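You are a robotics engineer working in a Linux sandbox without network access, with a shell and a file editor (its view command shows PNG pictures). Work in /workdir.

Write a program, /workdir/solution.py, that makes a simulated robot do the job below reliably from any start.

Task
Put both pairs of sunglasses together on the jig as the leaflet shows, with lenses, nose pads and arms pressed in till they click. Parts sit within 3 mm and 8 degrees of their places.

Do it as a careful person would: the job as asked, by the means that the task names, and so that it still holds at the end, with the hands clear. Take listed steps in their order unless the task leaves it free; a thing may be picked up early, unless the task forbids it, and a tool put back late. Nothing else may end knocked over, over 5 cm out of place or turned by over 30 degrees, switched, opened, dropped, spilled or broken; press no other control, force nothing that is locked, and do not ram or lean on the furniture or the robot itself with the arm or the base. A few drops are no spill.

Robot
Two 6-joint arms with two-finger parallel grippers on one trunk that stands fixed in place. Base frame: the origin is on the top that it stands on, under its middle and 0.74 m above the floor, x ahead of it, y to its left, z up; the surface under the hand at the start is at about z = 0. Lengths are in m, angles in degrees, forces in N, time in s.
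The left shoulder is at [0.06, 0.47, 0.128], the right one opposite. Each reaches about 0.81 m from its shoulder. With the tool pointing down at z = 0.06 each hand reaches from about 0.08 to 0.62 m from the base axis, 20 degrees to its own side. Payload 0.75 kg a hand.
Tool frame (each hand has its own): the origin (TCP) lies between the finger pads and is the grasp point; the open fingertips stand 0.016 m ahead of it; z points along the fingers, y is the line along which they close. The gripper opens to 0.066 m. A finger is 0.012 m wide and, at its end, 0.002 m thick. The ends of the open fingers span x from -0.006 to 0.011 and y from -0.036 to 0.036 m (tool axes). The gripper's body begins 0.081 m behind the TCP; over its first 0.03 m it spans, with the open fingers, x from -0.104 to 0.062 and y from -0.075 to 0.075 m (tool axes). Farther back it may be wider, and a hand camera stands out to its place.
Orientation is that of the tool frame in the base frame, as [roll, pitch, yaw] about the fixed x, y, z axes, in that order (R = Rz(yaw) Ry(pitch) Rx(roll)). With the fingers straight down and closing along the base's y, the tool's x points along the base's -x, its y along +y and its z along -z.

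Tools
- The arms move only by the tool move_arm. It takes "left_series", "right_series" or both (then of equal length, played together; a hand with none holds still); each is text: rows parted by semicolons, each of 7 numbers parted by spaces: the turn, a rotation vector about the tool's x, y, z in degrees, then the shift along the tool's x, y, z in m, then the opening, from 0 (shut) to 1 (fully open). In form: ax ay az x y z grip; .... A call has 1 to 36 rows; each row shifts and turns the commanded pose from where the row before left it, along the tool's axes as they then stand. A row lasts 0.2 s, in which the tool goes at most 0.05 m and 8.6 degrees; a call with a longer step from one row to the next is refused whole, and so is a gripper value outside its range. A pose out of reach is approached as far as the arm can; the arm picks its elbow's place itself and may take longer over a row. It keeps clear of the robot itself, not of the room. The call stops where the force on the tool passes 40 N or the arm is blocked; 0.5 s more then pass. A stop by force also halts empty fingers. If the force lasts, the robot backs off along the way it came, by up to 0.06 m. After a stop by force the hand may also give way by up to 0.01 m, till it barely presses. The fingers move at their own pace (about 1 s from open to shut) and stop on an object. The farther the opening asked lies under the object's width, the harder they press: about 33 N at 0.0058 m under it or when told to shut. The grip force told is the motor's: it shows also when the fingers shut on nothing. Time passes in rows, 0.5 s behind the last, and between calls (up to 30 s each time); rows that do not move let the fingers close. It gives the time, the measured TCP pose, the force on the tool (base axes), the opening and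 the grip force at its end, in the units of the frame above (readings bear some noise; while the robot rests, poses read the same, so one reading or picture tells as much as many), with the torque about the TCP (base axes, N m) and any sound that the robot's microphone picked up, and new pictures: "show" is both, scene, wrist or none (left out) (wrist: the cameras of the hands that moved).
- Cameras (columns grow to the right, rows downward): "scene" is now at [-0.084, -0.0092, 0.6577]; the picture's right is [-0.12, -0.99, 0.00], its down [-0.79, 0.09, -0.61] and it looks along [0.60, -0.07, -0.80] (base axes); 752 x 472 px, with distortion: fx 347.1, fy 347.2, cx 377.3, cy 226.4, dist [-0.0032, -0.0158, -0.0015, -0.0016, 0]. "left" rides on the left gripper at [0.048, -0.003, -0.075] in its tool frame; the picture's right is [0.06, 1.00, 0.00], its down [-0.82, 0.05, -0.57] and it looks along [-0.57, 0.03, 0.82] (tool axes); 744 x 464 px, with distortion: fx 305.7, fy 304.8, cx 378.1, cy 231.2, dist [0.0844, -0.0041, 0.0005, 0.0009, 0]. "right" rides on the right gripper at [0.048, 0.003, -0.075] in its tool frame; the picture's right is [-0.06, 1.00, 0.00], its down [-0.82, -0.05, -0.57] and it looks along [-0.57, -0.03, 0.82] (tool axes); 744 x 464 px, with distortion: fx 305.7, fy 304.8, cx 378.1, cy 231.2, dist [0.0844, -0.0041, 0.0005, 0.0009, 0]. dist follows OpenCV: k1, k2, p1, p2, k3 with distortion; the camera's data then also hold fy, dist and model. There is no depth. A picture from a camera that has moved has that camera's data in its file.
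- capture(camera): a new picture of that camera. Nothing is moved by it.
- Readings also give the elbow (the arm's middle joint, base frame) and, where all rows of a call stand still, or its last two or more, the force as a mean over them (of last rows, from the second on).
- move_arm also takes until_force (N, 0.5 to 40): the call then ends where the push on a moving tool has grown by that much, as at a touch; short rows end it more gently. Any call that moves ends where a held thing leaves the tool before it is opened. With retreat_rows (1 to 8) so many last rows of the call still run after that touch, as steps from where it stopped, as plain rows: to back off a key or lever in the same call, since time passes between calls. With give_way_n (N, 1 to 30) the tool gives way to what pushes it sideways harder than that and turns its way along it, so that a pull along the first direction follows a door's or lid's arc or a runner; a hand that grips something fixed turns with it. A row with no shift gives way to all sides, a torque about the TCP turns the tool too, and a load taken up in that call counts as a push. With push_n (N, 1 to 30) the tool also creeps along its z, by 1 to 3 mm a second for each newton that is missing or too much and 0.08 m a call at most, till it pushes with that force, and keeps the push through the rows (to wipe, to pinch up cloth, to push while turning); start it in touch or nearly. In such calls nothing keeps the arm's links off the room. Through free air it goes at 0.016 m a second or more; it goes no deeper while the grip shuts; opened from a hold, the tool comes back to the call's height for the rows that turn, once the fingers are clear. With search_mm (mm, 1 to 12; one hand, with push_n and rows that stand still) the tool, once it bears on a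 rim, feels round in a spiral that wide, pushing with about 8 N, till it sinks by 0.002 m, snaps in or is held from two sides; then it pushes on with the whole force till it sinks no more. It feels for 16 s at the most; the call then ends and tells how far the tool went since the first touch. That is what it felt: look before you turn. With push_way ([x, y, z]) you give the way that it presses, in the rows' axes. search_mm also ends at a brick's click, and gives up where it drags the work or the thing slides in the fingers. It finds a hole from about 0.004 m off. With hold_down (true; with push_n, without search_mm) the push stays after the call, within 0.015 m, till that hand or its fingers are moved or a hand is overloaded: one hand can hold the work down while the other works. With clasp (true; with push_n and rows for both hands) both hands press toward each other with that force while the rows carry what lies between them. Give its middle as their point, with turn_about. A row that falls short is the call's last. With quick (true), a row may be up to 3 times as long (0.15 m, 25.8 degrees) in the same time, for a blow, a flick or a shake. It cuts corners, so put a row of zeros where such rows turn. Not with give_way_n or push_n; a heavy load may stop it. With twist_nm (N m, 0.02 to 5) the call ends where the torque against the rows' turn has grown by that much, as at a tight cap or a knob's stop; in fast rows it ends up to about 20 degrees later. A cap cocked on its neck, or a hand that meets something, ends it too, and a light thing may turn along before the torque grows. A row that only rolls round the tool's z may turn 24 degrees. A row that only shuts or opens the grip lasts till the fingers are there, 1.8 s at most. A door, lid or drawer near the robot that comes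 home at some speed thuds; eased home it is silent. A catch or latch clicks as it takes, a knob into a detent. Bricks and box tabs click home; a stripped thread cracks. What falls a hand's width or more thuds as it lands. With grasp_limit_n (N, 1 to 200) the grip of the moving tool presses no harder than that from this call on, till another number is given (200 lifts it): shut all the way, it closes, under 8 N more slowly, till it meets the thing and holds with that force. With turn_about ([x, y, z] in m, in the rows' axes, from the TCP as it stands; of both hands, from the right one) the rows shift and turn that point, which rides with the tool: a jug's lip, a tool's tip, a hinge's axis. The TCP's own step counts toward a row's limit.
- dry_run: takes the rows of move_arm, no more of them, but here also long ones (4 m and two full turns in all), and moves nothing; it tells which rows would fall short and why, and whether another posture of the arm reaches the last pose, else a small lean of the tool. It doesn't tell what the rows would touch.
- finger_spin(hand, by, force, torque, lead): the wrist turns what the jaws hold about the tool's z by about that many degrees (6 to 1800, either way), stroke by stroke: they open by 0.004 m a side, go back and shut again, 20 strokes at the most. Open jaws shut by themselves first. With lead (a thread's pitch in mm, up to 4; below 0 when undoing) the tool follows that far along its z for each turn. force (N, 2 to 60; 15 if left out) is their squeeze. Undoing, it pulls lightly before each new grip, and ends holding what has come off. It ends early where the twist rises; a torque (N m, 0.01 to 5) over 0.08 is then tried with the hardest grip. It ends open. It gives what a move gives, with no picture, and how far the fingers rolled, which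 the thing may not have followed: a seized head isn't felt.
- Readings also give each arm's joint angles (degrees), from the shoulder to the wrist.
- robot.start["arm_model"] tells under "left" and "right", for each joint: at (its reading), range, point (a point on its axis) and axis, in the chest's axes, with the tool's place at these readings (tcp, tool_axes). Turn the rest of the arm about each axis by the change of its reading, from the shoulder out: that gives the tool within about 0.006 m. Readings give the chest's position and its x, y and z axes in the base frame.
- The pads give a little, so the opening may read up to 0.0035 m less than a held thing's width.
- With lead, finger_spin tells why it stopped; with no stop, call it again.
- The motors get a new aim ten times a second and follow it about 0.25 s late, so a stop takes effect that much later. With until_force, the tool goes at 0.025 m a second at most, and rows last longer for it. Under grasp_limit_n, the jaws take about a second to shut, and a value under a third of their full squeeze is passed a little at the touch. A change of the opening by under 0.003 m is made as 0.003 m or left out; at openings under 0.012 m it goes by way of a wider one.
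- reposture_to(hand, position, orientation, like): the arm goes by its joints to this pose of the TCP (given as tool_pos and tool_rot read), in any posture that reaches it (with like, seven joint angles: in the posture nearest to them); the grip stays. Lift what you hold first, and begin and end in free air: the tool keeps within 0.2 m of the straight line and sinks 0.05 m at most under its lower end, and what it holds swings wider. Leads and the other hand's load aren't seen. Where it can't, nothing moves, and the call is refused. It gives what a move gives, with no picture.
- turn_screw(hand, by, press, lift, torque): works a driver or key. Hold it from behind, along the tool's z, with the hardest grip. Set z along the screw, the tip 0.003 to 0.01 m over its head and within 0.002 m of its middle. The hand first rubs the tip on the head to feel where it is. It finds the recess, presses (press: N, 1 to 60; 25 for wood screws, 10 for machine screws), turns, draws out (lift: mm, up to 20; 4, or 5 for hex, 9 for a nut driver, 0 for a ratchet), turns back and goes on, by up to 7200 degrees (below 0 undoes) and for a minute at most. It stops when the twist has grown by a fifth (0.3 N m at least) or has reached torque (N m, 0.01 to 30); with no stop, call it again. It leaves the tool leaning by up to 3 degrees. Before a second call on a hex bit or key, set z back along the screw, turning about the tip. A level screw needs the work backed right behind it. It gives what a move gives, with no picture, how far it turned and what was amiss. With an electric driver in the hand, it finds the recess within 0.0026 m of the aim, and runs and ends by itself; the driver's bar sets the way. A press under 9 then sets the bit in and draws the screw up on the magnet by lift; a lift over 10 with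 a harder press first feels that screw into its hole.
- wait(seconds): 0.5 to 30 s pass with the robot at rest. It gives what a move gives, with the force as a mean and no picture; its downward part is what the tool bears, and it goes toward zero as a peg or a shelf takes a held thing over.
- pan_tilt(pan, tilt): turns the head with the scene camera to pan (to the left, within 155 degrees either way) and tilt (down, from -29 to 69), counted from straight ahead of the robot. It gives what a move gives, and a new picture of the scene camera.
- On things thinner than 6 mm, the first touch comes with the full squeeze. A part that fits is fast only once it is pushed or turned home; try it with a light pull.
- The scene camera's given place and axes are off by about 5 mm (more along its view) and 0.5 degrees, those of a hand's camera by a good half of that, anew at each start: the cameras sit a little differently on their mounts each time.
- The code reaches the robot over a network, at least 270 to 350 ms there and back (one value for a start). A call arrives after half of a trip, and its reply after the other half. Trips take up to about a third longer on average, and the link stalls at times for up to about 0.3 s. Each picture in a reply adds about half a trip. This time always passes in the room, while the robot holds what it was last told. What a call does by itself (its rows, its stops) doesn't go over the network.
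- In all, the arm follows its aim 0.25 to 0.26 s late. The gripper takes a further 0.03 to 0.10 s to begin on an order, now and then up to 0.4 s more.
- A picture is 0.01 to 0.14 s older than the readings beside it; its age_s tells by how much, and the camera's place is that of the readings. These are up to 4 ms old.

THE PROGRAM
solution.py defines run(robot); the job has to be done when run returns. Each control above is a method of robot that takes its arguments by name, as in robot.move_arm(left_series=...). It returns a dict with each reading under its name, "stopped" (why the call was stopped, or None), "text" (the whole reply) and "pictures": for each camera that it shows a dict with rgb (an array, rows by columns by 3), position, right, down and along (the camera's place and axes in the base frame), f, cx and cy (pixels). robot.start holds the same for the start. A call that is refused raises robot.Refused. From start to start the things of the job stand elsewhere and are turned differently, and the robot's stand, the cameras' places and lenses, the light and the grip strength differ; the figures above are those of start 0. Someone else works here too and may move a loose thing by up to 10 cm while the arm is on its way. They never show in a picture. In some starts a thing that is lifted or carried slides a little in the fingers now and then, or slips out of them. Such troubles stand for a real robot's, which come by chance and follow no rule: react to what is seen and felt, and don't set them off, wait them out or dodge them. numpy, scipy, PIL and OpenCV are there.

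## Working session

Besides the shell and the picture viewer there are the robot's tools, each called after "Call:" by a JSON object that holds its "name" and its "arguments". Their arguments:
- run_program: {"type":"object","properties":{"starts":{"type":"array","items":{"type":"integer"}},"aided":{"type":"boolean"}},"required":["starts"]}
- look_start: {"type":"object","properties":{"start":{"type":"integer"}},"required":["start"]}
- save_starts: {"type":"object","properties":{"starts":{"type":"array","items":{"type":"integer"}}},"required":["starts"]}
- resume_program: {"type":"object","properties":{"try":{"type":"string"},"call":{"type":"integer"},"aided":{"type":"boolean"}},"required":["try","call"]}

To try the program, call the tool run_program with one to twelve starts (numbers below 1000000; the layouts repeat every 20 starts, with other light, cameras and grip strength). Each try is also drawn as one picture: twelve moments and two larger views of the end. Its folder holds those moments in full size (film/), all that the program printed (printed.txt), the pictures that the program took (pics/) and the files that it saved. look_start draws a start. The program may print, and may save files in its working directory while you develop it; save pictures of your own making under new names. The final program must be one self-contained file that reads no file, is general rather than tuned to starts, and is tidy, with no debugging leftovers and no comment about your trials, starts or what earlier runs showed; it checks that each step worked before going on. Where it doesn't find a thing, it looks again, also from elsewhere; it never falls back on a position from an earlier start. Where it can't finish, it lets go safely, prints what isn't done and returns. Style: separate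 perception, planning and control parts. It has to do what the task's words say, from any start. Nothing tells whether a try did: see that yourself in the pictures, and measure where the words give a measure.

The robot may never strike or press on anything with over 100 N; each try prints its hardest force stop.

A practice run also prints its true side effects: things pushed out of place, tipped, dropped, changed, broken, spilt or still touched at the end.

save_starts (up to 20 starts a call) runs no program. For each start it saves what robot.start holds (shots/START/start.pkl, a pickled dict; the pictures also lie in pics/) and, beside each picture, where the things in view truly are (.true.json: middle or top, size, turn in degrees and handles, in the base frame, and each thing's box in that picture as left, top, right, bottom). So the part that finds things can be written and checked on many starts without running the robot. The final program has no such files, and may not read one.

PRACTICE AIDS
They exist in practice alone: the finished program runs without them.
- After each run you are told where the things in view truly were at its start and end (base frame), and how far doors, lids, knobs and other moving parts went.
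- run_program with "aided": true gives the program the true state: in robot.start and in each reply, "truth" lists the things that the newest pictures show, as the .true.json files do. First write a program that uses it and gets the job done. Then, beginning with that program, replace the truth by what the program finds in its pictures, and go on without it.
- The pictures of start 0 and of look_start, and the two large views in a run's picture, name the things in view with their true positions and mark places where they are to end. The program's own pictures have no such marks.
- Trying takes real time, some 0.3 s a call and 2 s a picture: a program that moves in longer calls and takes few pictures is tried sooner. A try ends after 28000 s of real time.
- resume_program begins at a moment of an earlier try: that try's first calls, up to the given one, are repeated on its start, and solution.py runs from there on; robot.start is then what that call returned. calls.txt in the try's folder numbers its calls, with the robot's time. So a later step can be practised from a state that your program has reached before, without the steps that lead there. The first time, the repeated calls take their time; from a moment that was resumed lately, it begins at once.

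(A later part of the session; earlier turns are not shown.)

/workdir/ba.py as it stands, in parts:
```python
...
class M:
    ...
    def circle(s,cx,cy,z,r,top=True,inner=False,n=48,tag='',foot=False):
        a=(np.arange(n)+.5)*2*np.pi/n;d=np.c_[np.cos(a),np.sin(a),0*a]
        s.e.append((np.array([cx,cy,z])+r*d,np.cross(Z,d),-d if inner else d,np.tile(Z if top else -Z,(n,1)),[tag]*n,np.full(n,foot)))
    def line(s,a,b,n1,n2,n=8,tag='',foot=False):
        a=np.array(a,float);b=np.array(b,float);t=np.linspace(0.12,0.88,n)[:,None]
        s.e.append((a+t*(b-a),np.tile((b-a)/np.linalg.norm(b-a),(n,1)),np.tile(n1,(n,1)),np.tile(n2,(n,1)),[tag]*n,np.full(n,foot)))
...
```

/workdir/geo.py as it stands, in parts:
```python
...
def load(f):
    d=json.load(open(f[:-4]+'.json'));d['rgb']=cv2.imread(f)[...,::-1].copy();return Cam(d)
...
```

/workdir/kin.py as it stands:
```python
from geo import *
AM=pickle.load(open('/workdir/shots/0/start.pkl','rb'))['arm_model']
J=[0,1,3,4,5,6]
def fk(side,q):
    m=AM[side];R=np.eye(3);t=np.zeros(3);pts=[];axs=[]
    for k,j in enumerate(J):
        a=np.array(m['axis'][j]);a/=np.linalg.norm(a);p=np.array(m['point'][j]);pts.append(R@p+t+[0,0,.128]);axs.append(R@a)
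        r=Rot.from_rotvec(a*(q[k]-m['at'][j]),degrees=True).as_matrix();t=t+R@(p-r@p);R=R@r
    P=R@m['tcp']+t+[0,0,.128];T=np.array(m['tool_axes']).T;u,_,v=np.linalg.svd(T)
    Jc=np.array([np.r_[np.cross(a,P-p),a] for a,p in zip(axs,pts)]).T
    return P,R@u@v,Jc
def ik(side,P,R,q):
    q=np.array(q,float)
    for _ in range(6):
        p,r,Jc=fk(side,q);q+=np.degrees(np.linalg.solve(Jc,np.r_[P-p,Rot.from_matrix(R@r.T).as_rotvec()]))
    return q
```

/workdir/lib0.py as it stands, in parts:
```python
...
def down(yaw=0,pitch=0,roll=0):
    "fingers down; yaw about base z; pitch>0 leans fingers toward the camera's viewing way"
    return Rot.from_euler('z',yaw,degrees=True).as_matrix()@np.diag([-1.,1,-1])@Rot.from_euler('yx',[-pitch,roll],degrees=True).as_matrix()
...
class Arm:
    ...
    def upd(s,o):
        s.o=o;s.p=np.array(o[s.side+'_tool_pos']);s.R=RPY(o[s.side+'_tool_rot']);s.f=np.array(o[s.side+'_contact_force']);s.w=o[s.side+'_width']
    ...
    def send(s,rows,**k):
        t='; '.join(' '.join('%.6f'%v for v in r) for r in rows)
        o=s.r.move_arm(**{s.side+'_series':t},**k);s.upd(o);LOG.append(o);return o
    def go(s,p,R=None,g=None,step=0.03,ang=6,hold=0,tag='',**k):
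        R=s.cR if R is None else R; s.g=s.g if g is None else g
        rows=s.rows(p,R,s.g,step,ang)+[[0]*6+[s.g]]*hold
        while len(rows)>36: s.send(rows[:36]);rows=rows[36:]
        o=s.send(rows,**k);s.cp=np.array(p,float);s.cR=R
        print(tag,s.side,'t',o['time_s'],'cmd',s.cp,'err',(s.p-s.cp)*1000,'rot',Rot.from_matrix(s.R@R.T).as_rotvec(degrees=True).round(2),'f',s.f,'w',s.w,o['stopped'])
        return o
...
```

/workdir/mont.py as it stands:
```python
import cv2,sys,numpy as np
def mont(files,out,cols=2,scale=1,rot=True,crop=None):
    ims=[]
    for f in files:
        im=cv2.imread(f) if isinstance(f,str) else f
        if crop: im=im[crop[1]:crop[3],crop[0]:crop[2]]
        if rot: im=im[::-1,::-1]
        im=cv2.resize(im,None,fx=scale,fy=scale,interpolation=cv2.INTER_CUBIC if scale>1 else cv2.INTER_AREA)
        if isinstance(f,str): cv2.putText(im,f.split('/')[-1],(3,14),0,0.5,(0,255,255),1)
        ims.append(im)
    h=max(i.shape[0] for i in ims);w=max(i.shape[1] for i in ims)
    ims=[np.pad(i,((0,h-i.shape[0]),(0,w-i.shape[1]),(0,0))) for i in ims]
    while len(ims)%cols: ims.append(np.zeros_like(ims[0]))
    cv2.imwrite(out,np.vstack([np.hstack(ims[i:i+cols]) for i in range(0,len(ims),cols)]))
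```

```bash
cd /workdir; cat > t.py <<'E'
from kin import *
L=[o for o in pickle.load(open('runs/005_start0/log.pkl','rb')) if 'cmd' in o]
H=np.load('hyst.npy');T=[]
F=np.array([np.r_[o['right_contact_force'],o['right_moment']] for o in L])
E=np.radians(H[:,18:24]-H[:,12:18]);A=np.c_[E,np.ones(len(E))]
C=np.linalg.lstsq(A,F,rcond=None)[0];print(C.T.round(1),(A@C-F).std(0),F.std(0))
Jc=fk('right',H[0,18:24])[2]
print((Jc.T@C.T).round(1));print((Jc[:3].T@C.T[:3]).round(1))
print(np.linalg.inv(Jc.T).round(2))
E
python3 t.py
```

```text
[[-116.8  162.2 -394.1    2.7 -263.    60.8    1. ]
 [ -20.3  226.7 -540.7  -36.  -325.    53.     1.6]
 [ -31.  -107.3 -250.1  -48.9  -82.6   56.4    0.6]
 [   0.1    0.2    7.8    1.5  -10.2   -2.5   -0. ]
 [  -5.6   -0.    -7.5   11.4    4.     5.    -0. ]
 [  -1.1    0.4    1.    -1.7    2.2   -2.1    0. ]] [1.0494 1.3789 0.5937 0.0524 0.0437 0.0185] [3.5664 5.0244 1.519  0.1049 0.0805 0.0207]
[[ 38.1   0.6   3.3 -12.6  13.5 -10.8   0.1]
 [ 14.3  40.5 131.1  29.5  64.5 -24.4  -0.3]
 [ 29.4 -47.5 249.4  27.3 151.7 -33.4  -0.7]
 [ 11.9   0.2  -1.2   5.7   1.2  -0.5  -0. ]
 [ 13.6 -55.9 122.9  11.   94.  -10.7  -0.4]
 [  1.1  -0.4  -1.1   1.7  -2.1   2.1  -0. ]]
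[[ 39.2   0.2   2.3 -10.9  11.4  -8.7   0.1]
 [ 17.6  40.6 141.9  24.   53.8 -29.4  -0.3]
 [ 32.8 -47.3 260.2  21.9 141.1 -38.3  -0.7]
 [ 15.9   0.1   0.5  -4.5   4.4  -3.5   0. ]
 [ 16.9 -55.7 133.7   5.5  83.4 -15.7  -0.4]
 [  0.   -0.    0.    0.    0.   -0.   -0. ]]
[[-1.72  1.97 -3.22 -0.    1.25 -1.72]
 [ 1.24  2.74 -4.47 -0.    1.73  1.24]
 [-0.   -0.95 -1.92 -0.    2.86  0.01]
 [-0.25 -0.55  0.89  0.61 -1.16 -0.42]
 [-0.34  0.39 -0.64  0.84  0.83 -0.57]
 [ 0.    0.   -0.   -0.    0.   -1.  ]]
```

```bash
cd /workdir; cat > lib1.py <<'E'
J=[0,1,3,4,5,6]
def fk(m,q):
    R=np.eye(3);t=np.zeros(3);pts=[];axs=[]
    for k,j in enumerate(J):
        a=np.array(m['axis'][j]);a/=np.linalg.norm(a);p=np.array(m['point'][j]);pts.append(R@p+t+[0,0,.128]);axs.append(R@a)
        r=Rot.from_rotvec(a*(q[k]-m['at'][j]),degrees=True).as_matrix();t=t+R@(p-r@p);R=R@r
    P=R@m['tcp']+t+[0,0,.128]
    return np.array([np.r_[np.cross(a,P-p),a] for a,p in zip(axs,pts)]).T
def jac(A): return fk(A.r.start['arm_model'][A.side],np.array(A.o[A.side+'_joint angles'])[J])
def path(A,poses,**k):
    rows=[]
    for p,R in poses:
        rows+=A.rows(p,R,A.g,0.049,8.5);A.cp=np.array(p);A.cR=R
    return A.send(rows,**k)
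def jerr(A): return np.degrees(np.linalg.solve(jac(A),np.r_[A.p-A.cp,Rot.from_matrix(A.R@A.cR.T).as_rotvec()]))
def dither(A,p,R,amps,d,rep=1,**k):
    v=jac(A)@np.radians(d);ps=[]
    for i,a in enumerate(amps):
        w=v*a*(-1)**i;ps+=[(p+w[:3],Rot.from_rotvec(w[3:]).as_matrix()@R)]*rep
    return path(A,ps+[(p,R)],**k)
E
cat > body.py <<'E'
def run(robot):
    R=Arm(robot,'right')
    p0=np.array([0.335,-0.085,0.09]);R0=down()
    def e(): return ((R.p-R.cp)*1000).round(1)
    d=np.array([.25,.85,-.62,.3,.3,.4])
    for name,amps,rep in [('r1 2.5-1',np.linspace(2.5,1,14),1),('r1 1.8-.6',np.linspace(1.8,.6,14),1),('r1 1.2-.6',np.linspace(1.2,.6,14),1),('r2 1.4-.5',np.linspace(1.4,.5,12),2),('r2 1-.4',np.linspace(1,.4,12),2)]:
        for off in ([0,0,.02],[.02,.02,0],[-.02,-.02,0],[.02,-.02,0]):
            R.go(p0+off);R.go(p0);a=e();dither(R,p0,R0,amps,d,rep);b=e();j=jerr(R);R.upd(robot.wait(seconds=2));print(name,a,b,j.round(2),e())
E
cat lib0.py lib1.py body.py | sed 's/^        print(tag.*$//' > solution.py
```

```text
(no output)
```

Call:
{"name": "run_program", "arguments": {"starts": [0]}}

```text
start 0: the program ran to its end; ended at 192 s after 80 calls; force stops 0; side effects: none; picture: runs/007_start0/film.png
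truly, at the start (base frame, m): tortoiseshell sunglasses front middle [0.232, 0.282, 0.026], turned -88.0 degrees; coral sunglasses front middle [0.239, -0.307, 0.026], turned -98.0 degrees; green lens middle [0.293, 0.334, 0.023], turned -88.0 degrees; green lens middle [0.297, 0.234, 0.023], turned -88.0 degrees; orange nose pad middle [0.294, 0.284, 0.025], turned -88.0 degrees; tortoiseshell sunglasses arm middle [0.338, 0.32, 0.08], turned -88.0 degrees; tortoiseshell sunglasses arm middle [0.34, 0.25, 0.08], turned -88.0 degrees; blue lens middle [0.308, -0.266, 0.023], turned -98.0 degrees; blue lens middle [0.294, -0.365, 0.023], turned -98.0 degrees; white nose pad middle [0.301, -0.316, 0.025], turned -98.0 degrees; coral sunglasses arm middle [0.35, -0.288, 0.08], turned -98.0 degrees; coral sunglasses arm middle [0.34, -0.357, 0.08], turned -98.0 degrees; sunglasses jig middle [0.35, 0.0, 0.018], turned -90.0 degrees; tortoiseshell parts board middle [0.287, 0.284, 0.022], turned -88.0 degrees; leaflet middle [0.556, -0.084, 0.133], turned -85.0 degrees; coral parts board middle [0.293, -0.315, 0.022], turned -98.0 degrees
truly, at the end (base frame, m): tortoiseshell sunglasses front middle [0.232, 0.282, 0.026], turned -88.0 degrees; coral sunglasses front middle [0.239, -0.307, 0.026], turned -98.0 degrees; green lens middle [0.293, 0.334, 0.023], turned -88.0 degrees; green lens middle [0.297, 0.234, 0.023], turned -88.0 degrees; orange nose pad middle [0.294, 0.284, 0.025], turned -88.0 degrees; tortoiseshell sunglasses arm middle [0.338, 0.32, 0.08], turned -88.0 degrees; tortoiseshell sunglasses arm middle [0.34, 0.25, 0.08], turned -88.0 degrees; blue lens middle [0.308, -0.266, 0.023], turned -98.0 degrees; blue lens middle [0.294, -0.365, 0.023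], turned -98.0 degrees; white nose pad middle [0.301, -0.316, 0.025], turned -98.0 degrees; coral sunglasses arm middle [0.35, -0.288, 0.08], turned -98.0 degrees; coral sunglasses arm middle [0.34, -0.357, 0.08], turned -98.0 degrees; sunglasses jig middle [0.35, 0.0, 0.018], turned -90.0 degrees; leaflet middle [0.556, -0.084, 0.133], turned -85.0 degrees; coral parts board middle [0.293, -0.315, 0.022], turned -98.0 degrees; tortoiseshell parts board middle [0.287, 0.284, 0.022], turned -88.0 degrees
r1 2.5-1 [-0.4  0.5  1.2] [-1.  -0.6 -3. ] [ 0.03  0.24  0.2   0.07 -0.02  0.1 ] [-1.1 -0.4 -2.5]
r1 2.5-1 [ 2.8  1.4 -6.6] [-0.4 -1.  -3.6] [-0.09  0.32  0.19  0.16 -0.03 -0.14] [-0.4 -0.9 -3.3]
r1 2.5-1 [-3.5 -1.2  2.3] [-0.9  0.2 -2.4] [ 0.03  0.14  0.24  0.17 -0.27  0.08] [-0.9  0.1 -2.2]
r1 2.5-1 [-3.1 -1.9 -5. ] [-1.7 -0.7 -3. ] [ 0.05  0.19  0.29  0.16 -0.    0.11] [-1.5 -0.3 -2.4]
r1 1.8-.6 [0.6 2.1 3. ] [-0.7  0.2 -3.9] [ 0.    0.35  0.21  0.19 -0.3   0.05] [-0.7  0.1 -3.6]
r1 1.8-.6 [ 1.3  0.4 -6.4] [-0.2 -0.4 -4.1] [-0.03  0.34  0.26  0.05 -0.32 -0.04] [-0.7 -0.2 -3.8]
r1 1.8-.6 [-2.8 -3.3  0.7] [-0.4  0.1 -2.3] [-0.05  0.12  0.26  0.23 -0.34 -0.01] [-0.6  0.  -2.4]
r1 1.8-.6 [-3.5 -0.5 -4.2] [-0.2  0.2 -1.9] [-0.06  0.14  0.15  0.23 -0.25 -0.12] [-0.2  0.2 -1.8]
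r1 1.2-.6 [1.  1.8 2.3] [-0.5  0.3 -0.1] [ 0.05 -0.06  0.12  0.06 -0.14 -0.07] [-0.5  0.3 -0.1]
r1 1.2-.6 [ 2.4  0.6 -6.6] [-0.1 -0.3 -4.9] [-0.04  0.5   0.15  0.07 -0.23  0.04] [ 0.  -0.3 -4.4]
r1 1.2-.6 [-3.7 -1.7  1.8] [-1.1 -0.7 -1.6] [-0.01 -0.06  0.42  0.17 -0.24 -0.06] [-1.1 -0.9 -0.9]
r1 1.2-.6 [-2.4 -0.5 -2. ] [-1.2 -0.7 -1.8] [-0.01  0.03  0.31  0.19 -0.09  0.04] [-1.1 -0.3 -1.4]
r2 1.4-.5 [0.  1.3 1.4] [-0.7 -0.5 -4.1] [-0.09  0.38  0.19  0.3  -0.12  0.02] [-0.5 -0.3 -3.7]
r2 1.4-.5 [ 1.4  1.4 -6.4] [-0.9 -1.1 -2.5] [-0.04  0.09  0.35  0.13 -0.1   0.12] [-0.7 -0.8 -2. ]
r2 1.4-.5 [-2.  -2.9  1.2] [-0.9 -0.4 -3.1] [-0.02  0.18  0.32  0.19 -0.24 -0.17] [-0.9 -0.4 -2.9]
r2 1.4-.5 [-4.6  0.7 -4.9] [-1.1  0.9 -4.3] [ 0.04  0.33  0.32  0.32 -0.55 -0.05] [-1.2  0.8 -4. ]
r2 1-.4 [0.2 2.9 2.8] [ 0.3 -1.1 -2. ] [-0.13  0.16  0.13  0.05 -0.02 -0.04] [ 0.3 -0.9 -1.6]
r2 1-.4 [-0.1 -0.5 -7. ] [-0.9  0.2 -3. ] [ 0.06  0.23  0.22  0.11 -0.25  0.13] [-0.9  0.  -2.9]
r2 1-.4 [-3.7 -2.   1.8] [-0.2  1.  -1.2] [ 0.01  0.13  0.03  0.21 -0.26  0.25] [-0.2  1.  -1.1]
r2 1-.4 [-2.4 -3.  -6.5] [-1.   0.2 -1.9] [-0.01 -0.01  0.39  0.29 -0.43  0.01] [-1.4 -0.3 -1.6]
```

```bash
cd /workdir; cat > body.py <<'E'
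def run(robot):
    R=Arm(robot,'right')
    p0=np.array([0.335,-0.085,0.09]);R0=down()
    d=np.array([.25,.85,-.62,.3,.3,.4])
    R.go(p0);out=[]
    for j in range(5):
        dither(R,p0,R0,np.linspace(1.8,.6,14),d);Jc=jac(R)
        a=np.r_[np.arange(1,21),np.arange(19,-21,-1),np.arange(-19,1)]/20*abs(d[j])*2
        for x in a:
            w=Jc[:,j]*np.radians(x);path(R,[(p0+w[:3],Rot.from_rotvec(w[3:]).as_matrix()@R0)])
            out.append(np.r_[j,x,R.o['time_s'],(R.p-p0)*1000,Rot.from_matrix(R.R@R0.T).as_rotvec(degrees=True),np.array(R.o['right_joint angles'])[J],R.f])
    np.save('out.npy',out);np.save('J.npy',Jc)
E
cat lib0.py lib1.py body.py | sed 's/^        print(tag.*$//' > solution.py
```

```text
(no output)
```

Call:
{"name": "run_program", "arguments": {"starts": [0]}}

```text
start 0: the program ran to its end; ended at 431 s after 406 calls; force stops 0; side effects: none; picture: runs/008_start0/film.png
truly, at the start (base frame, m): tortoiseshell sunglasses front middle [0.232, 0.282, 0.026], turned -88.0 degrees; coral sunglasses front middle [0.239, -0.307, 0.026], turned -98.0 degrees; green lens middle [0.293, 0.334, 0.023], turned -88.0 degrees; green lens middle [0.297, 0.234, 0.023], turned -88.0 degrees; orange nose pad middle [0.294, 0.284, 0.025], turned -88.0 degrees; tortoiseshell sunglasses arm middle [0.338, 0.32, 0.08], turned -88.0 degrees; tortoiseshell sunglasses arm middle [0.34, 0.25, 0.08], turned -88.0 degrees; blue lens middle [0.308, -0.266, 0.023], turned -98.0 degrees; blue lens middle [0.294, -0.365, 0.023], turned -98.0 degrees; white nose pad middle [0.301, -0.316, 0.025], turned -98.0 degrees; coral sunglasses arm middle [0.35, -0.288, 0.08], turned -98.0 degrees; coral sunglasses arm middle [0.34, -0.357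, 0.08], turned -98.0 degrees; sunglasses jig middle [0.35, 0.0, 0.018], turned -90.0 degrees; tortoiseshell parts board middle [0.287, 0.284, 0.022], turned -88.0 degrees; leaflet middle [0.556, -0.084, 0.133], turned -85.0 degrees; coral parts board middle [0.293, -0.315, 0.022], turned -98.0 degrees
truly, at the end (base frame, m): tortoiseshell sunglasses front middle [0.232, 0.282, 0.026], turned -88.0 degrees; coral sunglasses front middle [0.239, -0.307, 0.026], turned -98.0 degrees; green lens middle [0.293, 0.334, 0.023], turned -88.0 degrees; green lens middle [0.297, 0.234, 0.023], turned -88.0 degrees; orange nose pad middle [0.294, 0.284, 0.025], turned -88.0 degrees; tortoiseshell sunglasses arm middle [0.338, 0.32, 0.08], turned -88.0 degrees; tortoiseshell sunglasses arm middle [0.34, 0.25, 0.08], turned -88.0 degrees; blue lens middle [0.308, -0.266, 0.023], turned -98.0 degrees; blue lens middle [0.294, -0.365, 0.023], turned -98.0 degrees; white nose pad middle [0.301, -0.316, 0.025], turned -98.0 degrees; coral sunglasses arm middle [0.35, -0.288, 0.08], turned -98.0 degrees; coral sunglasses arm middle [0.34, -0.357, 0.08], turned -98.0 degrees; sunglasses jig middle [0.35, 0.0, 0.018], turned -90.0 degrees; leaflet middle [0.556, -0.084, 0.133], turned -85.0 degrees; coral parts board middle [0.293, -0.315, 0.022], turned -98.0 degrees; tortoiseshell parts board middle [0.287, 0.284, 0.022], turned -88.0 degrees
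```

```bash
cd /workdir; cat > plot.py <<'E'
import cv2,numpy as np
def plot(series,w=480,h=300,title=''):
    im=np.full((h,w,3),255,np.uint8);X=np.concatenate([s[0] for s in series]);Y=np.concatenate([s[1] for s in series])
    x0,x1,y0,y1=X.min(),X.max()+1e-9,Y.min(),Y.max()+1e-9
    for k,(x,y) in enumerate(series):
        P=np.c_[20+(x-x0)/(x1-x0)*(w-40),h-20-(y-y0)/(y1-y0)*(h-40)].astype(np.int32);c=[(0,0,220),(0,150,0),(220,0,0),(0,0,0),(200,0,200),(0,160,200)][k%6]
        cv2.polylines(im,[P],False,c,1,cv2.LINE_AA)
        for p in P: cv2.circle(im,tuple(p),1,c,-1)
    cv2.putText(im,'%s x %.2f..%.2f y %.2f..%.2f'%(title,x0,x1,y0,y1),(5,12),0,.42,(0,0,0));return im
E
python3 - <<'E'
from plot import *
from mont import mont
import glob
d=sorted(glob.glob('runs/*'))[-1];o=np.load(d+'/out.npy');J=np.load(d+'/J.npy');ims=[]
for j in range(5):
    r=o[o[:,0]==j];v=J[:3,j];s=r[:,3:6]@v/np.linalg.norm(v);rest=r[:,3:6]-s[:,None]*v/np.linalg.norm(v);rest=np.linalg.norm(rest-rest[0],axis=1)
    x=np.radians(r[:,1])*np.linalg.norm(v)*1000
    ims.append(plot([(x,s),(x,rest)],title='j%d L=%.3f'%(j,np.linalg.norm(v))))
mont(ims,'pics/a.png',cols=3,rot=False)
E
```

```text
(no output)
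```

View /workdir/pics/a.png

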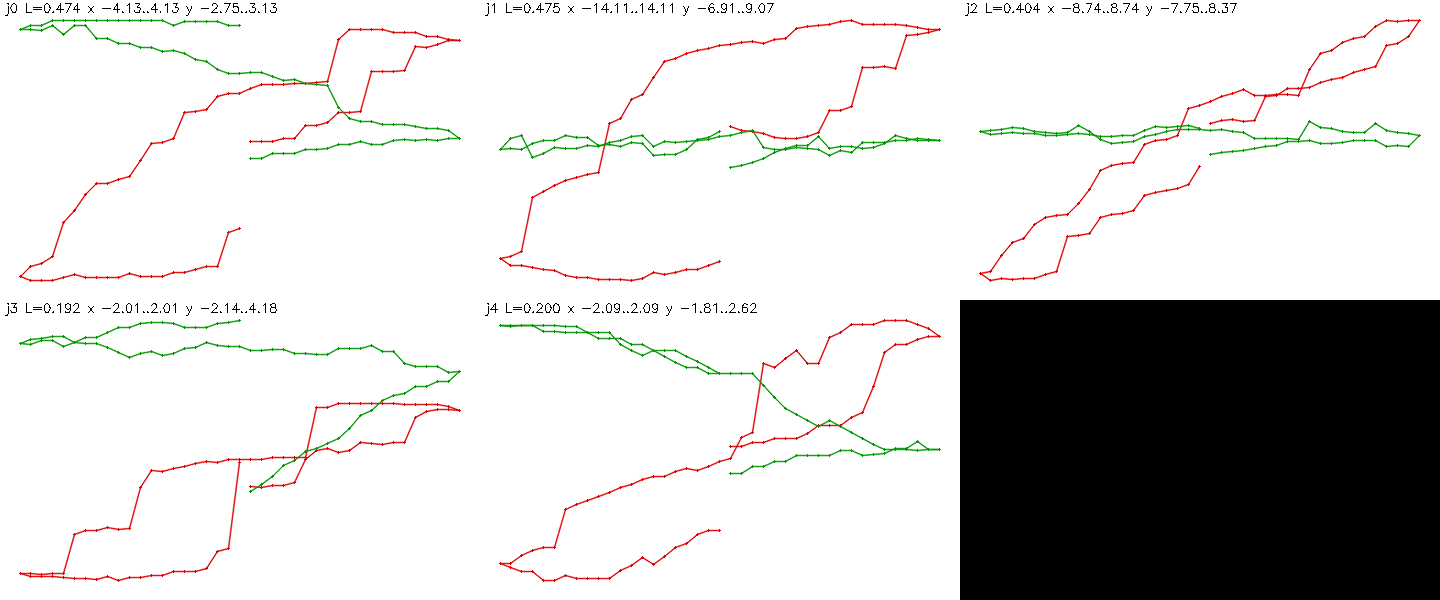

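```bash
cd /workdir; python3 - <<'E'
from plot import *
from mont import mont
from geo import *
import glob
d=sorted(glob.glob('runs/*'))[-1];o=np.load(d+'/out.npy');J=np.load(d+'/J.npy');ims=[]
Q=np.degrees(np.linalg.solve(J,np.c_[o[:,3:6]/1000,np.radians(o[:,6:9])].T).T)
for j in range(5):
    k=o[:,0]==j;r=o[k];q=Q[k];t=r[:,2]-r[0,2]
    ims.append(plot([(t,r[:,1])]+[(t,q[:,i]) for i in range(5)],title='j%d'%j))
    e=r[1:,1]-q[:-1,j];dq=np.diff(q[:,j]);im=plot([(e,dq)],title='dq vs e');ims.append(im)
mont(ims,'pics/a.png',cols=4,rot=False,scale=.8)
print(np.diff(o[:,2])[:20])
E
```

```text
[1.  1.  1.1 1.  1.  1.  1.1 1.  1.  1.1 1.  1.  1.  1.  1.  1.1 1.  1.  1.  1.1]
```

View /workdir/pics/a.png

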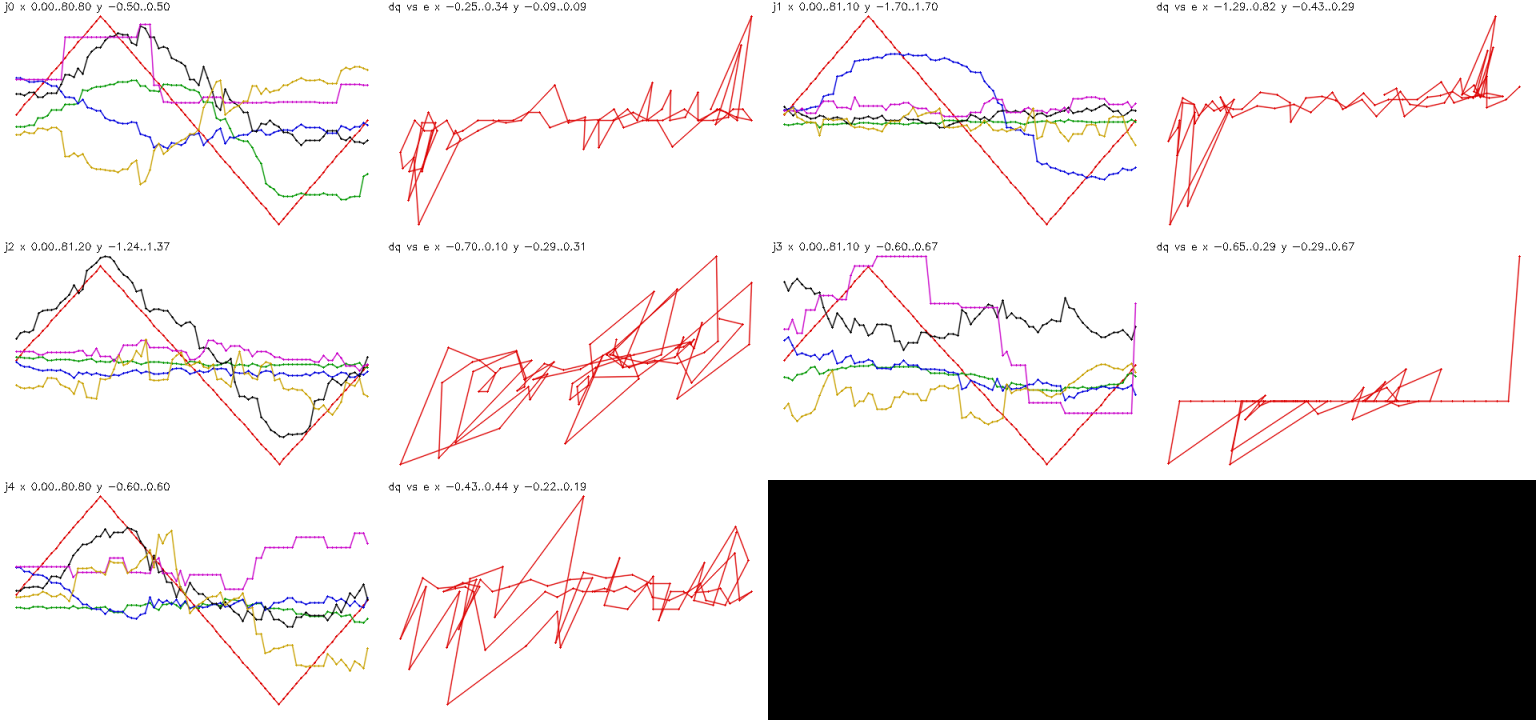

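```bash
cd /workdir; python3 - <<'E'
from geo import *
import glob
d=sorted(glob.glob('runs/*'))[-1];o=np.load(d+'/out.npy')
np.set_printoptions(precision=2)
for r in o[:80:4]: print(r[1].round(2),r[3:6],r[6:9],r[9:15],r[15:])
E
```

```text
0.02 [-0.6 -0.2 -2.3] [-0.1  0.3 -0.1] [54.4 26.1 80.1  0.3 74.1 54.4] [1.9 1.6 0.8]
0.12 [-0.7 -0.2 -2.2] [-0.1  0.3 -0.1] [54.4 26.1 80.1  0.3 74.1 54.4] [ 0.7  2.4 -0.2]
0.22 [-1.2  0.1 -2. ] [-0.1  0.3 -0.1] [54.5 26.  80.2  0.2 74.  54.5] [ 1.   2.6 -1. ]
0.32 [-1.9  0.7 -2. ] [0.1 0.4 0.2] [54.5 26.  80.2  0.4 74.  54.2] [ 1.9  2.1 -0.1]
0.42 [-2.5  0.8 -2. ] [0.1 0.4 0.3] [54.6 26.  80.3  0.4 74.  54.2] [3.4 4.  0. ]
0.48 [-2.8  0.7 -2. ] [0.1 0.4 0.3] [54.6 25.9 80.3  0.5 73.9 54.2] [ 2.1  3.1 -0.2]
0.38 [-3.   0.7 -1.9] [0.1 0.4 0.3] [54.6 25.9 80.4  0.5 73.9 54.2] [ 1.   0.1 -0.9]
0.28 [-3.   0.8 -1.7] [0.2 0.4 0.3] [54.6 25.8 80.4  0.5 73.9 54.2] [-0.2  0.6 -1.6]
0.18 [-2.1  0.  -0.8] [-0.   0.2  0.3] [54.6 25.8 80.3  0.2 74.  54.3] [-0.1 -1.3 -0.2]
0.08 [-1.9  0.2 -0.5] [-0.   0.1  0.3] [54.6 25.8 80.3  0.1 74.  54.3] [-0.7 -0.4 -1.1]
-0.02 [-1.6  0.3 -0.4] [-0.   0.1  0.3] [54.6 25.8 80.2  0.1 74.  54.3] [-1.2 -1.3 -1.2]
-0.12 [-1.5 -0.3  0. ] [-0.1  0.2  0.1] [54.5 25.8 80.2  0.1 74.2 54.4] [-2.  -2.3 -1.8]
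-0.22 [-0.3 -0.5  0.2] [ 0.   0.1 -0. ] [54.4 25.8 80.   0.1 74.3 54.4] [-1.2 -2.   0.1]
-0.32 [ 0.2 -0.7  0.4] [ 0.   0.1 -0.1] [54.4 25.8 80.   0.1 74.3 54.4] [-1.2 -1.5 -1.1]
-0.42 [ 1.6 -1.6  0.7] [ 0.   0.1 -0.3] [54.1 25.9 79.9  0.1 74.3 54.3] [ 0.8  0.8 -0.2]
-0.48 [ 2.1 -1.8  0.7] [ 0.   0.1 -0.5] [54.1 25.9 79.9  0.1 74.3 54.4] [-1.6 -1.  -1.2]
-0.38 [ 2.1 -1.6  0.8] [ 0.   0.1 -0.6] [54.1 25.9 79.9  0.2 74.3 54.6] [-0.4  0.   0.8]
-0.28 [ 2.1 -1.7  0.8] [ 0.   0.1 -0.3] [54.1 25.9 79.9  0.2 74.3 54.3] [-0.7  0.8 -0.2]
-0.18 [ 2.  -1.8  0.8] [ 0.   0.1 -0.3] [54.1 25.9 79.9  0.2 74.4 54.3] [1.8 1.4 1.4]
-0.08 [ 1.8 -1.7  0.8] [ 0.   0.2 -0.3] [54.1 25.9 79.9  0.2 74.4 54.3] [ 0.2 -1.5  0.3]
```

```bash
cd /workdir; cat > body.py <<'E'
DS=np.array([.25,.9,.45,.35,.35,.4])
def settle(A,p,R,G,sat,ki,hold,log,n=25):
    c=np.array([0,-.2,-.25,-.1,.1,0.]);tr=[]
    for i in range(n):
        Jc=jac(A);rv=Rot.from_matrix(R@A.R.T).as_rotvec(degrees=True);e=p-A.p
        tr.append(e*1000)
        d=np.degrees(np.linalg.solve(Jc,np.r_[e,np.radians(rv)]))
        dw=np.sign(d[3:])*np.maximum(abs(d[3:])-.15,0)
        d=np.r_[np.degrees(np.linalg.solve(Jc[:3,:3],e)),dw]
        u=c+d+np.clip(G*d,-sat*DS,sat*DS)
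        c+=np.clip(ki*d,-.04,.04)
        w=Jc@np.radians(u);q0=A.p.copy();R0=A.R.copy();t0=A.o['time_s']
        path(A,[(A.p+w[:3],Rot.from_rotvec(w[3:]).as_matrix()@A.R)]*(1+hold))
        log.append(np.r_[i,u,np.degrees(np.linalg.solve(Jc,np.r_[A.p-q0,Rot.from_matrix(A.R@R0.T).as_rotvec()])),A.o['time_s']-t0,e*1000])
    return np.array(tr)
def run(robot):
    R=Arm(robot,'right');rng=np.random.default_rng(0);log=[]
    for G,sat,ki,hold in [(3,.6,.3,0),(6,.6,.5,0),(6,.4,.5,3),(1,.6,.5,1)]:
        print(G,sat,ki,hold)
        for k in range(4):
            p=np.array([0.335,-0.085,0.07])+rng.uniform(-.02,.02,3)
            R.go(p+[0,0,.02],down());R.go(p)
            tr=settle(R,p,down(),G,sat,ki,hold,log)
            print(' xy',' '.join('%.1f'%v for v in np.hypot(tr[:,0],tr[:,1])),'\n  z',' '.join('%.1f'%v for v in tr[::2,2]))
    np.save('log.npy',log)
E
cat lib0.py lib1.py body.py | sed 's/^        print(tag.*$//' > solution.py
```

```text
(no output)
```

Call:
{"name": "run_program", "arguments": {"starts": [0]}}

```text
start 0: the program ran to its end; ended at 527 s after 432 calls; force stops 0; side effects: none; picture: runs/009_start0/film.png
truly, at the start (base frame, m): tortoiseshell sunglasses front middle [0.232, 0.282, 0.026], turned -88.0 degrees; coral sunglasses front middle [0.239, -0.307, 0.026], turned -98.0 degrees; green lens middle [0.293, 0.334, 0.023], turned -88.0 degrees; green lens middle [0.297, 0.234, 0.023], turned -88.0 degrees; orange nose pad middle [0.294, 0.284, 0.025], turned -88.0 degrees; tortoiseshell sunglasses arm middle [0.338, 0.32, 0.08], turned -88.0 degrees; tortoiseshell sunglasses arm middle [0.34, 0.25, 0.08], turned -88.0 degrees; blue lens middle [0.308, -0.266, 0.023], turned -98.0 degrees; blue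 lens middle [0.294, -0.365, 0.023], turned -98.0 degrees; white nose pad middle [0.301, -0.316, 0.025], turned -98.0 degrees; coral sunglasses arm middle [0.35, -0.288, 0.08], turned -98.0 degrees; coral sunglasses arm middle [0.34, -0.357, 0.08], turned -98.0 degrees; sunglasses jig middle [0.35, 0.0, 0.018], turned -90.0 degrees; tortoiseshell parts board middle [0.287, 0.284, 0.022], turned -88.0 degrees; leaflet middle [0.556, -0.084, 0.133], turned -85.0 degrees; coral parts board middle [0.293, -0.315, 0.022], turned -98.0 degrees
truly, at the end (base frame, m): tortoiseshell sunglasses front middle [0.232, 0.282, 0.026], turned -88.0 degrees; coral sunglasses front middle [0.239, -0.307, 0.026], turned -98.0 degrees; green lens middle [0.293, 0.334, 0.023], turned -88.0 degrees; green lens middle [0.297, 0.234, 0.023], turned -88.0 degrees; orange nose pad middle [0.294, 0.284, 0.025], turned -88.0 degrees; tortoiseshell sunglasses arm middle [0.338, 0.32, 0.08], turned -88.0 degrees; tortoiseshell sunglasses arm middle [0.34, 0.25, 0.08], turned -88.0 degrees; blue lens middle [0.308, -0.266, 0.023], turned -98.0 degrees; blue lens middle [0.294, -0.365, 0.023], turned -98.0 degrees; white nose pad middle [0.301, -0.316, 0.025], turned -98.0 degrees; coral sunglasses arm middle [0.35, -0.288, 0.08], turned -98.0 degrees; coral sunglasses arm middle [0.34, -0.357, 0.08], turned -98.0 degrees; sunglasses jig middle [0.35, 0.0, 0.018], turned -90.0 degrees; leaflet middle [0.556, -0.084, 0.133], turned -85.0 degrees; coral parts board middle [0.293, -0.315, 0.022], turned -98.0 degrees; tortoiseshell parts board middle [0.287, 0.284, 0.022], turned -88.0 degrees
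.9 0.5 0.4 0.4 
  z -3.2 -1.3 -0.3 -1.2 -0.3 -0.2 0.0 -0.1 -0.2 -0.4 -0.4 0.1 -0.2
 xy 1.2 1.9 0.9 0.2 0.3 0.3 1.1 1.3 0.4 0.1 0.2 0.7 0.5 0.5 1.3 0.9 0.8 0.6 0.6 0.5 0.4 0.4 0.3 0.6 1.3 
  z -7.8 -2.3 -0.5 0.3 -1.0 -0.9 -0.6 0.2 0.0 -0.2 -0.3 -0.8 0.6
 xy 2.0 2.1 0.3 0.8 0.9 2.9 0.5 0.4 0.3 0.2 0.2 0.1 0.3 0.1 0.8 2.7 1.3 0.8 0.2 1.0 1.1 1.1 2.2 1.3 1.1 
  z -7.9 -0.1 -1.1 -0.5 -0.5 -0.4 -0.4 -2.1 0.0 0.5 0.5 0.2 -0.1
6 0.6 0.5 0
 xy 1.7 1.8 1.3 1.3 1.5 1.5 0.7 0.7 0.5 0.3 0.2 0.3 0.3 0.6 0.2 0.9 1.2 0.7 0.6 0.3 0.3 1.8 0.3 0.7 0.0 
  z -4.6 -1.4 -0.9 0.3 -0.0 -0.1 -0.1 1.3 0.8 0.5 -1.9 0.3 0.2
 xy 1.4 1.2 0.9 0.6 0.2 0.8 0.5 0.5 0.6 0.7 0.6 0.6 0.7 0.6 0.3 0.2 0.1 0.1 0.1 0.1 0.1 0.1 0.0 0.1 0.6 
  z -7.8 -2.2 -0.8 0.5 -0.7 -0.3 -0.3 0.2 0.3 0.2 -0.0 -0.1 -0.3
 xy 2.1 3.5 1.8 0.5 1.0 0.7 0.9 1.7 1.0 0.6 0.4 0.4 0.5 0.6 0.7 0.7 0.7 0.4 0.2 0.6 1.9 1.8 2.1 1.4 0.6 
  z -6.7 -1.6 -0.3 -1.4 -1.2 -0.4 0.7 0.1 -0.1 -0.1 -0.3 0.0 0.0
 xy 2.3 1.3 1.2 1.1 2.1 1.8 0.4 0.5 0.8 0.7 0.6 0.4 0.2 0.3 0.7 0.9 0.2 0.6 1.3 1.0 0.1 0.4 0.4 0.2 0.1 
  z -4.8 -1.6 -1.4 0.9 1.2 0.6 0.1 -0.3 -1.2 -1.3 -0.1 -0.4 -0.6
6 0.4 0.5 3
 xy 0.5 1.4 1.4 1.5 1.5 1.7 1.4 0.5 0.7 1.2 1.8 2.0 1.7 1.4 0.3 1.5 1.0 0.6 0.2 0.1 0.0 0.2 0.9 0.8 0.8 
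  z -1.4 -1.5 -1.4 -1.0 0.4 2.1 1.0 0.6 0.3 -0.0 -0.6 -1.0 -0.8
 xy 0.8 1.0 1.6 1.3 0.8 0.2 0.0 0.6 0.4 0.2 0.1 0.4 0.5 0.3 0.4 0.4 0.3 0.2 0.1 0.6 0.3 0.5 1.0 0.5 0.2 
  z -8.6 -3.3 -2.3 -0.6 -0.5 -0.3 -0.4 -0.4 -0.1 0.1 0.0 0.1 0.3
 xy 3.2 2.7 1.7 1.0 1.3 1.9 0.6 0.5 0.4 0.4 0.4 0.3 0.2 0.2 0.2 0.1 0.1 0.1 0.1 0.1 0.1 0.1 0.1 0.1 0.2 
  z -5.6 -3.0 -2.6 -1.0 0.2 0.1 0.0 -0.1 0.0 -0.1 -0.1 -0.1 -0.1
 xy 1.9 1.7 1.2 0.9 0.6 1.3 1.3 0.8 0.6 1.2 1.2 1.0 1.0 0.4 0.8 0.2 0.3 0.5 1.6 0.3 0.3 0.3 0.2 0.2 0.2 
  z -6.6 -4.1 -2.2 -1.7 -1.6 -1.4 -0.8 -0.5 -0.3 -0.6 0.7 0.4 0.1
1 0.6 0.5 1
 xy 0.6 1.0 1.1 1.1 0.8 0.7 0.5 0.4 0.4 0.2 0.1 0.3 0.2 0.2 0.2 0.3 0.4 0.4 0.4 0.4 0.3 0.2 0.2 0.2 0.0 
  z -1.9 -1.3 -1.1 -0.9 -0.7 -0.4 -0.2 -0.4 -0.2 -0.0 0.4 0.3 0.1
 xy 2.9 3.5 1.9 1.7 0.7 0.6 0.5 0.5 0.4 0.5 0.3 0.2 0.2 0.5 0.4 0.7 0.7 0.7 0.4 2.0 0.9 1.5 1.4 1.3 1.1 
  z -5.6 -1.7 -0.6 -0.5 -0.5 -0.4 -0.5 -0.8 -1.1 -0.4 1.2 1.3 0.8
 xy 2.1 2.3 2.4 2.2 2.2 1.2 1.1 0.9 0.3 0.2 0.0 0.6 0.6 0.6 0.6 0.6 0.6 0.2 0.5 1.1 0.9 0.7 0.7 0.5 0.7 
  z -5.3 -4.4 -3.5 -2.5 -2.0 -1.5 -1.3 -1.1 -0.9 -0.6 -0.5 0.4 1.9
 xy 0.7 0.7 0.8 0.9 1.1 1.5 2.0 1.2 1.0 0.9 0.7 0.4 0.3 0.3 1.0 0.6 0.7 1.2 1.4 1.4 1.3 0.9 0.8 0.7 0.2 
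  z -3.9 -2.9 -2.9 -2.8 -0.7 -0.4 -0.2 0.0 1.2 0.9 0.4 0.0 -1.0
```

```bash
cd /workdir; python3 - <<'E'
from plot import *
from mont import mont
import glob
o=np.load('runs/009_start0/log.npy');ims=[]
def scat(x,y,title,w=500,h=330):
    im=np.full((h,w,3),255,np.uint8);x0,x1=np.percentile(x,[1,99]);y0,y1=np.percentile(y,[1,99])
    f=lambda a,b:(int(20+(a-x0)/(x1-x0)*(w-40)),int(h-20-(b-y0)/(y1-y0)*(h-40)))
    cv2.line(im,f(x0,0),f(x1,0),(200,200,200));cv2.line(im,f(0,y0),f(0,y1),(200,200,200))
    for a,b in zip(x,y): cv2.circle(im,f(a,b),2,(0,0,200),-1)
    cv2.putText(im,'%s x %.2f..%.2f y %.2f..%.2f'%(title,x0,x1,y0,y1),(5,12),0,.42,(0,0,0));return im
for j in range(6): ims.append(scat(o[:,1+j],o[:,7+j],'j%d'%j))
mont(ims,'pics/a.png',cols=3,rot=False)
np.set_printoptions(precision=2,suppress=True,linewidth=170)
print(o[325:350,1:])
E
```

```text
[[-0.34  0.7   0.4  -0.1  -0.72  0.   -0.24  0.21  0.15  0.04 -0.58 -0.25  1.2  -0.09 -2.94 -5.63]
 [ 0.01 -0.21  0.73 -0.1   0.01  0.   -0.02  0.01  0.26 -0.01  0.09  0.18  1.2  -2.19 -2.74 -3.13]
 [ 0.08 -0.16  0.44 -0.1  -0.18  0.    0.   -0.01  0.06  0.   -0.05  0.    1.2  -1.39 -1.24 -1.73]
 [ 0.1  -0.18  0.46 -0.1  -0.12  0.   -0.01 -0.05  0.27  0.03 -0.08 -0.02  1.2  -1.29 -1.14 -1.53]
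 [ 0.13 -0.15  0.13 -0.1  -0.03  0.    0.   -0.03  0.04  0.   -0.02  0.    1.3  -0.69 -0.24 -0.63]
 [ 0.15 -0.11  0.11 -0.1  -0.03  0.    0.03  0.03 -0.04 -0.06  0.08  0.05  1.2  -0.59 -0.14 -0.63]
 [ 0.17 -0.09  0.09 -0.1  -0.13  0.   -0.01 -0.03  0.05  0.   -0.02 -0.01  1.2  -0.49 -0.04 -0.53]
 [ 0.22 -0.03  0.05 -0.1  -0.12  0.    0.01 -0.01  0.02  0.   -0.01  0.01  1.2  -0.49  0.16 -0.53]
 [ 0.23  0.01  0.03 -0.1  -0.12  0.   -0.03 -0.03  0.05  0.06 -0.1  -0.05  1.3  -0.39  0.16 -0.53]
 [ 0.26  0.01  0.09 -0.1  -0.08  0.    0.01 -0.03  0.07  0.   -0.04  0.01  1.2  -0.49  0.06 -0.53]
 [ 0.26  0.05  0.03 -0.1  -0.08  0.    0.06  0.02 -0.06 -0.    0.04 -0.04  1.2  -0.29  0.16 -0.43]
 [ 0.16  0.07  0.09 -0.1  -0.08  0.    0.   -0.   -0.    0.    0.   -0.    1.2   0.01 -0.24 -0.53]
 [ 0.15  0.09  0.1  -0.1  -0.08  0.    0.02  0.02 -0.04 -0.03  0.24  0.03  1.3   0.01 -0.24 -0.53]
 [ 0.13  0.28 -0.16 -0.1  -0.39  0.   -0.    0.01 -0.07 -0.    0.06 -0.    1.2   0.41  0.26 -0.53]
 [ 0.13  0.37 -0.16 -0.1  -0.55  0.   -0.02 -0.09  0.08  0.21 -0.11  0.01  1.2   0.31  0.16 -0.83]
 [-0.    0.49 -0.21 -0.45 -0.39  0.   -0.03  0.09 -0.15 -0.03 -0.08 -0.12  1.2   0.71 -0.14 -1.13]
 [ 0.03  0.28  0.16 -0.43 -0.27  0.   -0.03  0.01 -0.    0.   -0.01 -0.03  1.3  -0.09 -0.74 -1.13]
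 [ 0.07  0.28  0.22 -0.47 -0.27  0.   -0.02 -0.06  0.23  0.06 -0.25 -0.04  1.2  -0.29 -0.64 -1.03]
 [ 0.05  0.21  0.18 -0.64 -0.23  0.   -0.12  0.05 -0.   -0.32 -0.14 -0.11  1.2  -0.09 -0.44 -0.43]
 [ 0.45 -0.01  0.43 -0.26 -0.11  0.2   0.18 -0.04  0.32 -0.12 -0.11  0.02  1.3  -1.99  0.36 -0.03]
 [ 0.3  -0.06  0.   -0.26  0.13  0.19 -0.01  0.02  0.    0.05  0.25 -0.03  1.2  -0.39  0.76  1.17]
 [ 0.32  0.08 -0.41 -0.26 -0.16  0.29  0.11 -0.   -0.02 -0.15  0.04  0.16  1.2   0.21  1.46  1.37]
 [ 0.25  0.11 -0.48 -0.19 -0.16  0.12 -0.03 -0.04  0.03  0.06 -0.07 -0.05  1.2   0.61  1.26  1.27]
 [ 0.27  0.13 -0.47 -0.24 -0.16  0.12  0.01  0.01 -0.08 -0.    0.07 -0.09  1.2   0.51  1.16  1.07]
 [ 0.26  0.18 -0.46 -0.24 -0.16  0.26 -0.01 -0.01 -0.02  0.06 -0.05 -0.03  1.3   0.51  0.96  0.77]]
```

View /workdir/pics/a.png

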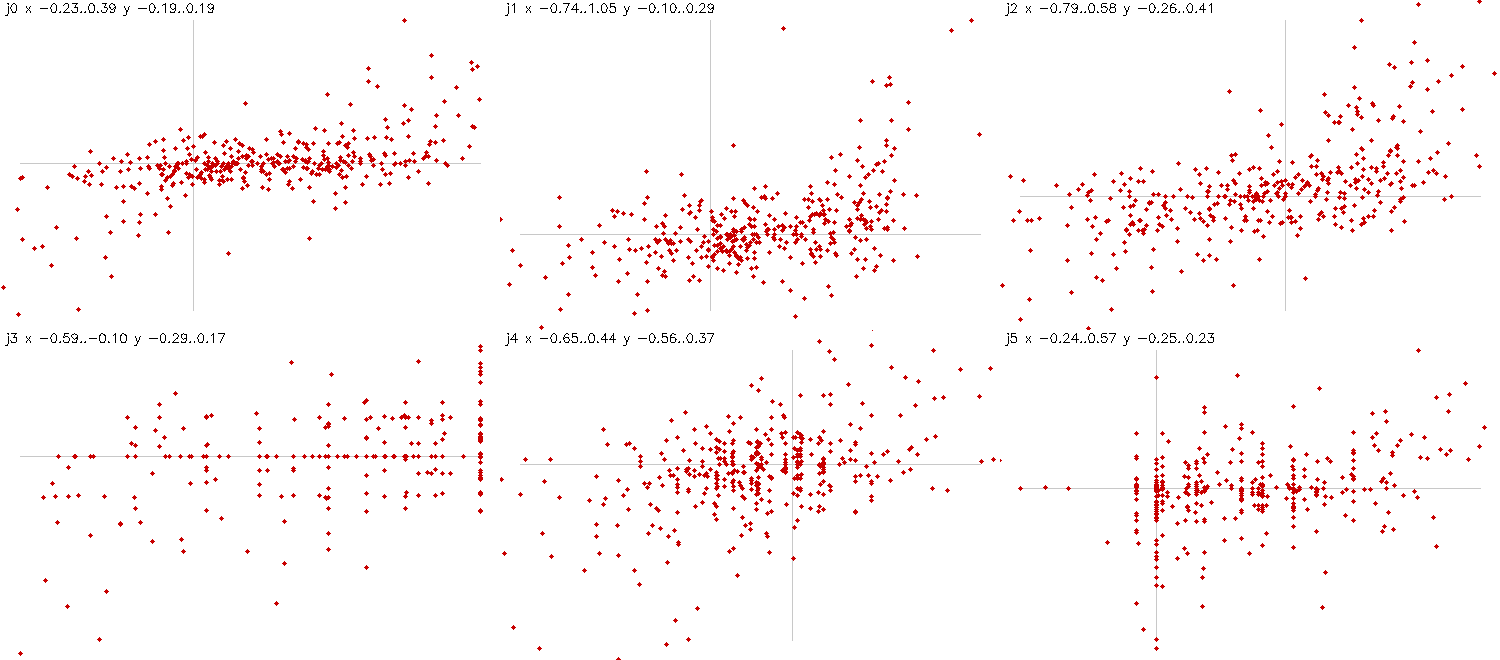

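```bash
cd /workdir; cat > body.py <<'E'
DS=np.array([.25,.9,.45,.35,.35,.4]);C0=np.array([0,-.2,-.2,0,0,0.])
def cmd(A,u,p,R,Jc,n):
    w=Jc@np.radians(u);path(A,[(p+w[:3],Rot.from_rotvec(w[3:]).as_matrix()@R)]*n)
def settle(A,p,R,G,sat,ki,hold,n=40):
    c=C0.copy();Jc=jac(A)
    for i in range(n):
        e=p-A.p
        if np.hypot(*e[:2])<.0002 and abs(e[2])<.0004: break
        rv=Rot.from_matrix(R@A.R.T).as_rotvec()
        dw=np.degrees(np.linalg.solve(Jc,np.r_[e,rv]))[3:]
        d=np.degrees(np.linalg.solve(Jc[:3,:3],e))
        u=c+np.r_[d+np.clip(G*d,-sat*DS[:3],sat*DS[:3]),dw*.5]
        c[:3]+=np.clip(ki*d,-.05*DS[:3],.05*DS[:3])
        cmd(A,u,A.p,A.R,Jc,1+hold)
    return i,c,Jc
def run(robot):
    R=Arm(robot,'right');rng=np.random.default_rng(0);log=[]
    R.go([0.3,-0.085,0.22],down())
    for G,sat,ki,hold in [(6,.55,.3,2),(4,.4,.3,8),(10,.5,0.3,4)]:
        res=[]
        for k in range(6):
            p=np.array([0.3,-0.085,0.08])+rng.uniform(-.02,.02,3)
            R.go(p+[0,0,.02],down());R.go(p+[0,0,-.002]);t=R.o['time_s']
            i,c,Jc=settle(R,p,down(),G,sat,ki,hold);t=R.o['time_s']-t
            c=(c+C0)/2
            cmd(R,c,R.p,R.R,Jc,5);e1=(R.p-p)*1000;p1=R.p.copy()
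            cmd(R,c+[0,1.1,0,0,0,0],R.p,R.R,Jc,2);e2=(R.p-p1)*1000
            e2[:2]-=Jc[:2,1]/Jc[2,1]*e2[2]
            res.append([i,t,np.hypot(*e1[:2]),e1[2],np.hypot(*e2[:2]),e2[2]])
        print(G,sat,ki,hold,' | '.join(' '.join(('%d' if j<2 else '%.1f')%v for v in r) for j,r in enumerate(np.array(res).T)))
E
cat lib0.py lib1.py body.py | sed 's/^        print(tag.*$//' > solution.py
```

```text
(no output)
```

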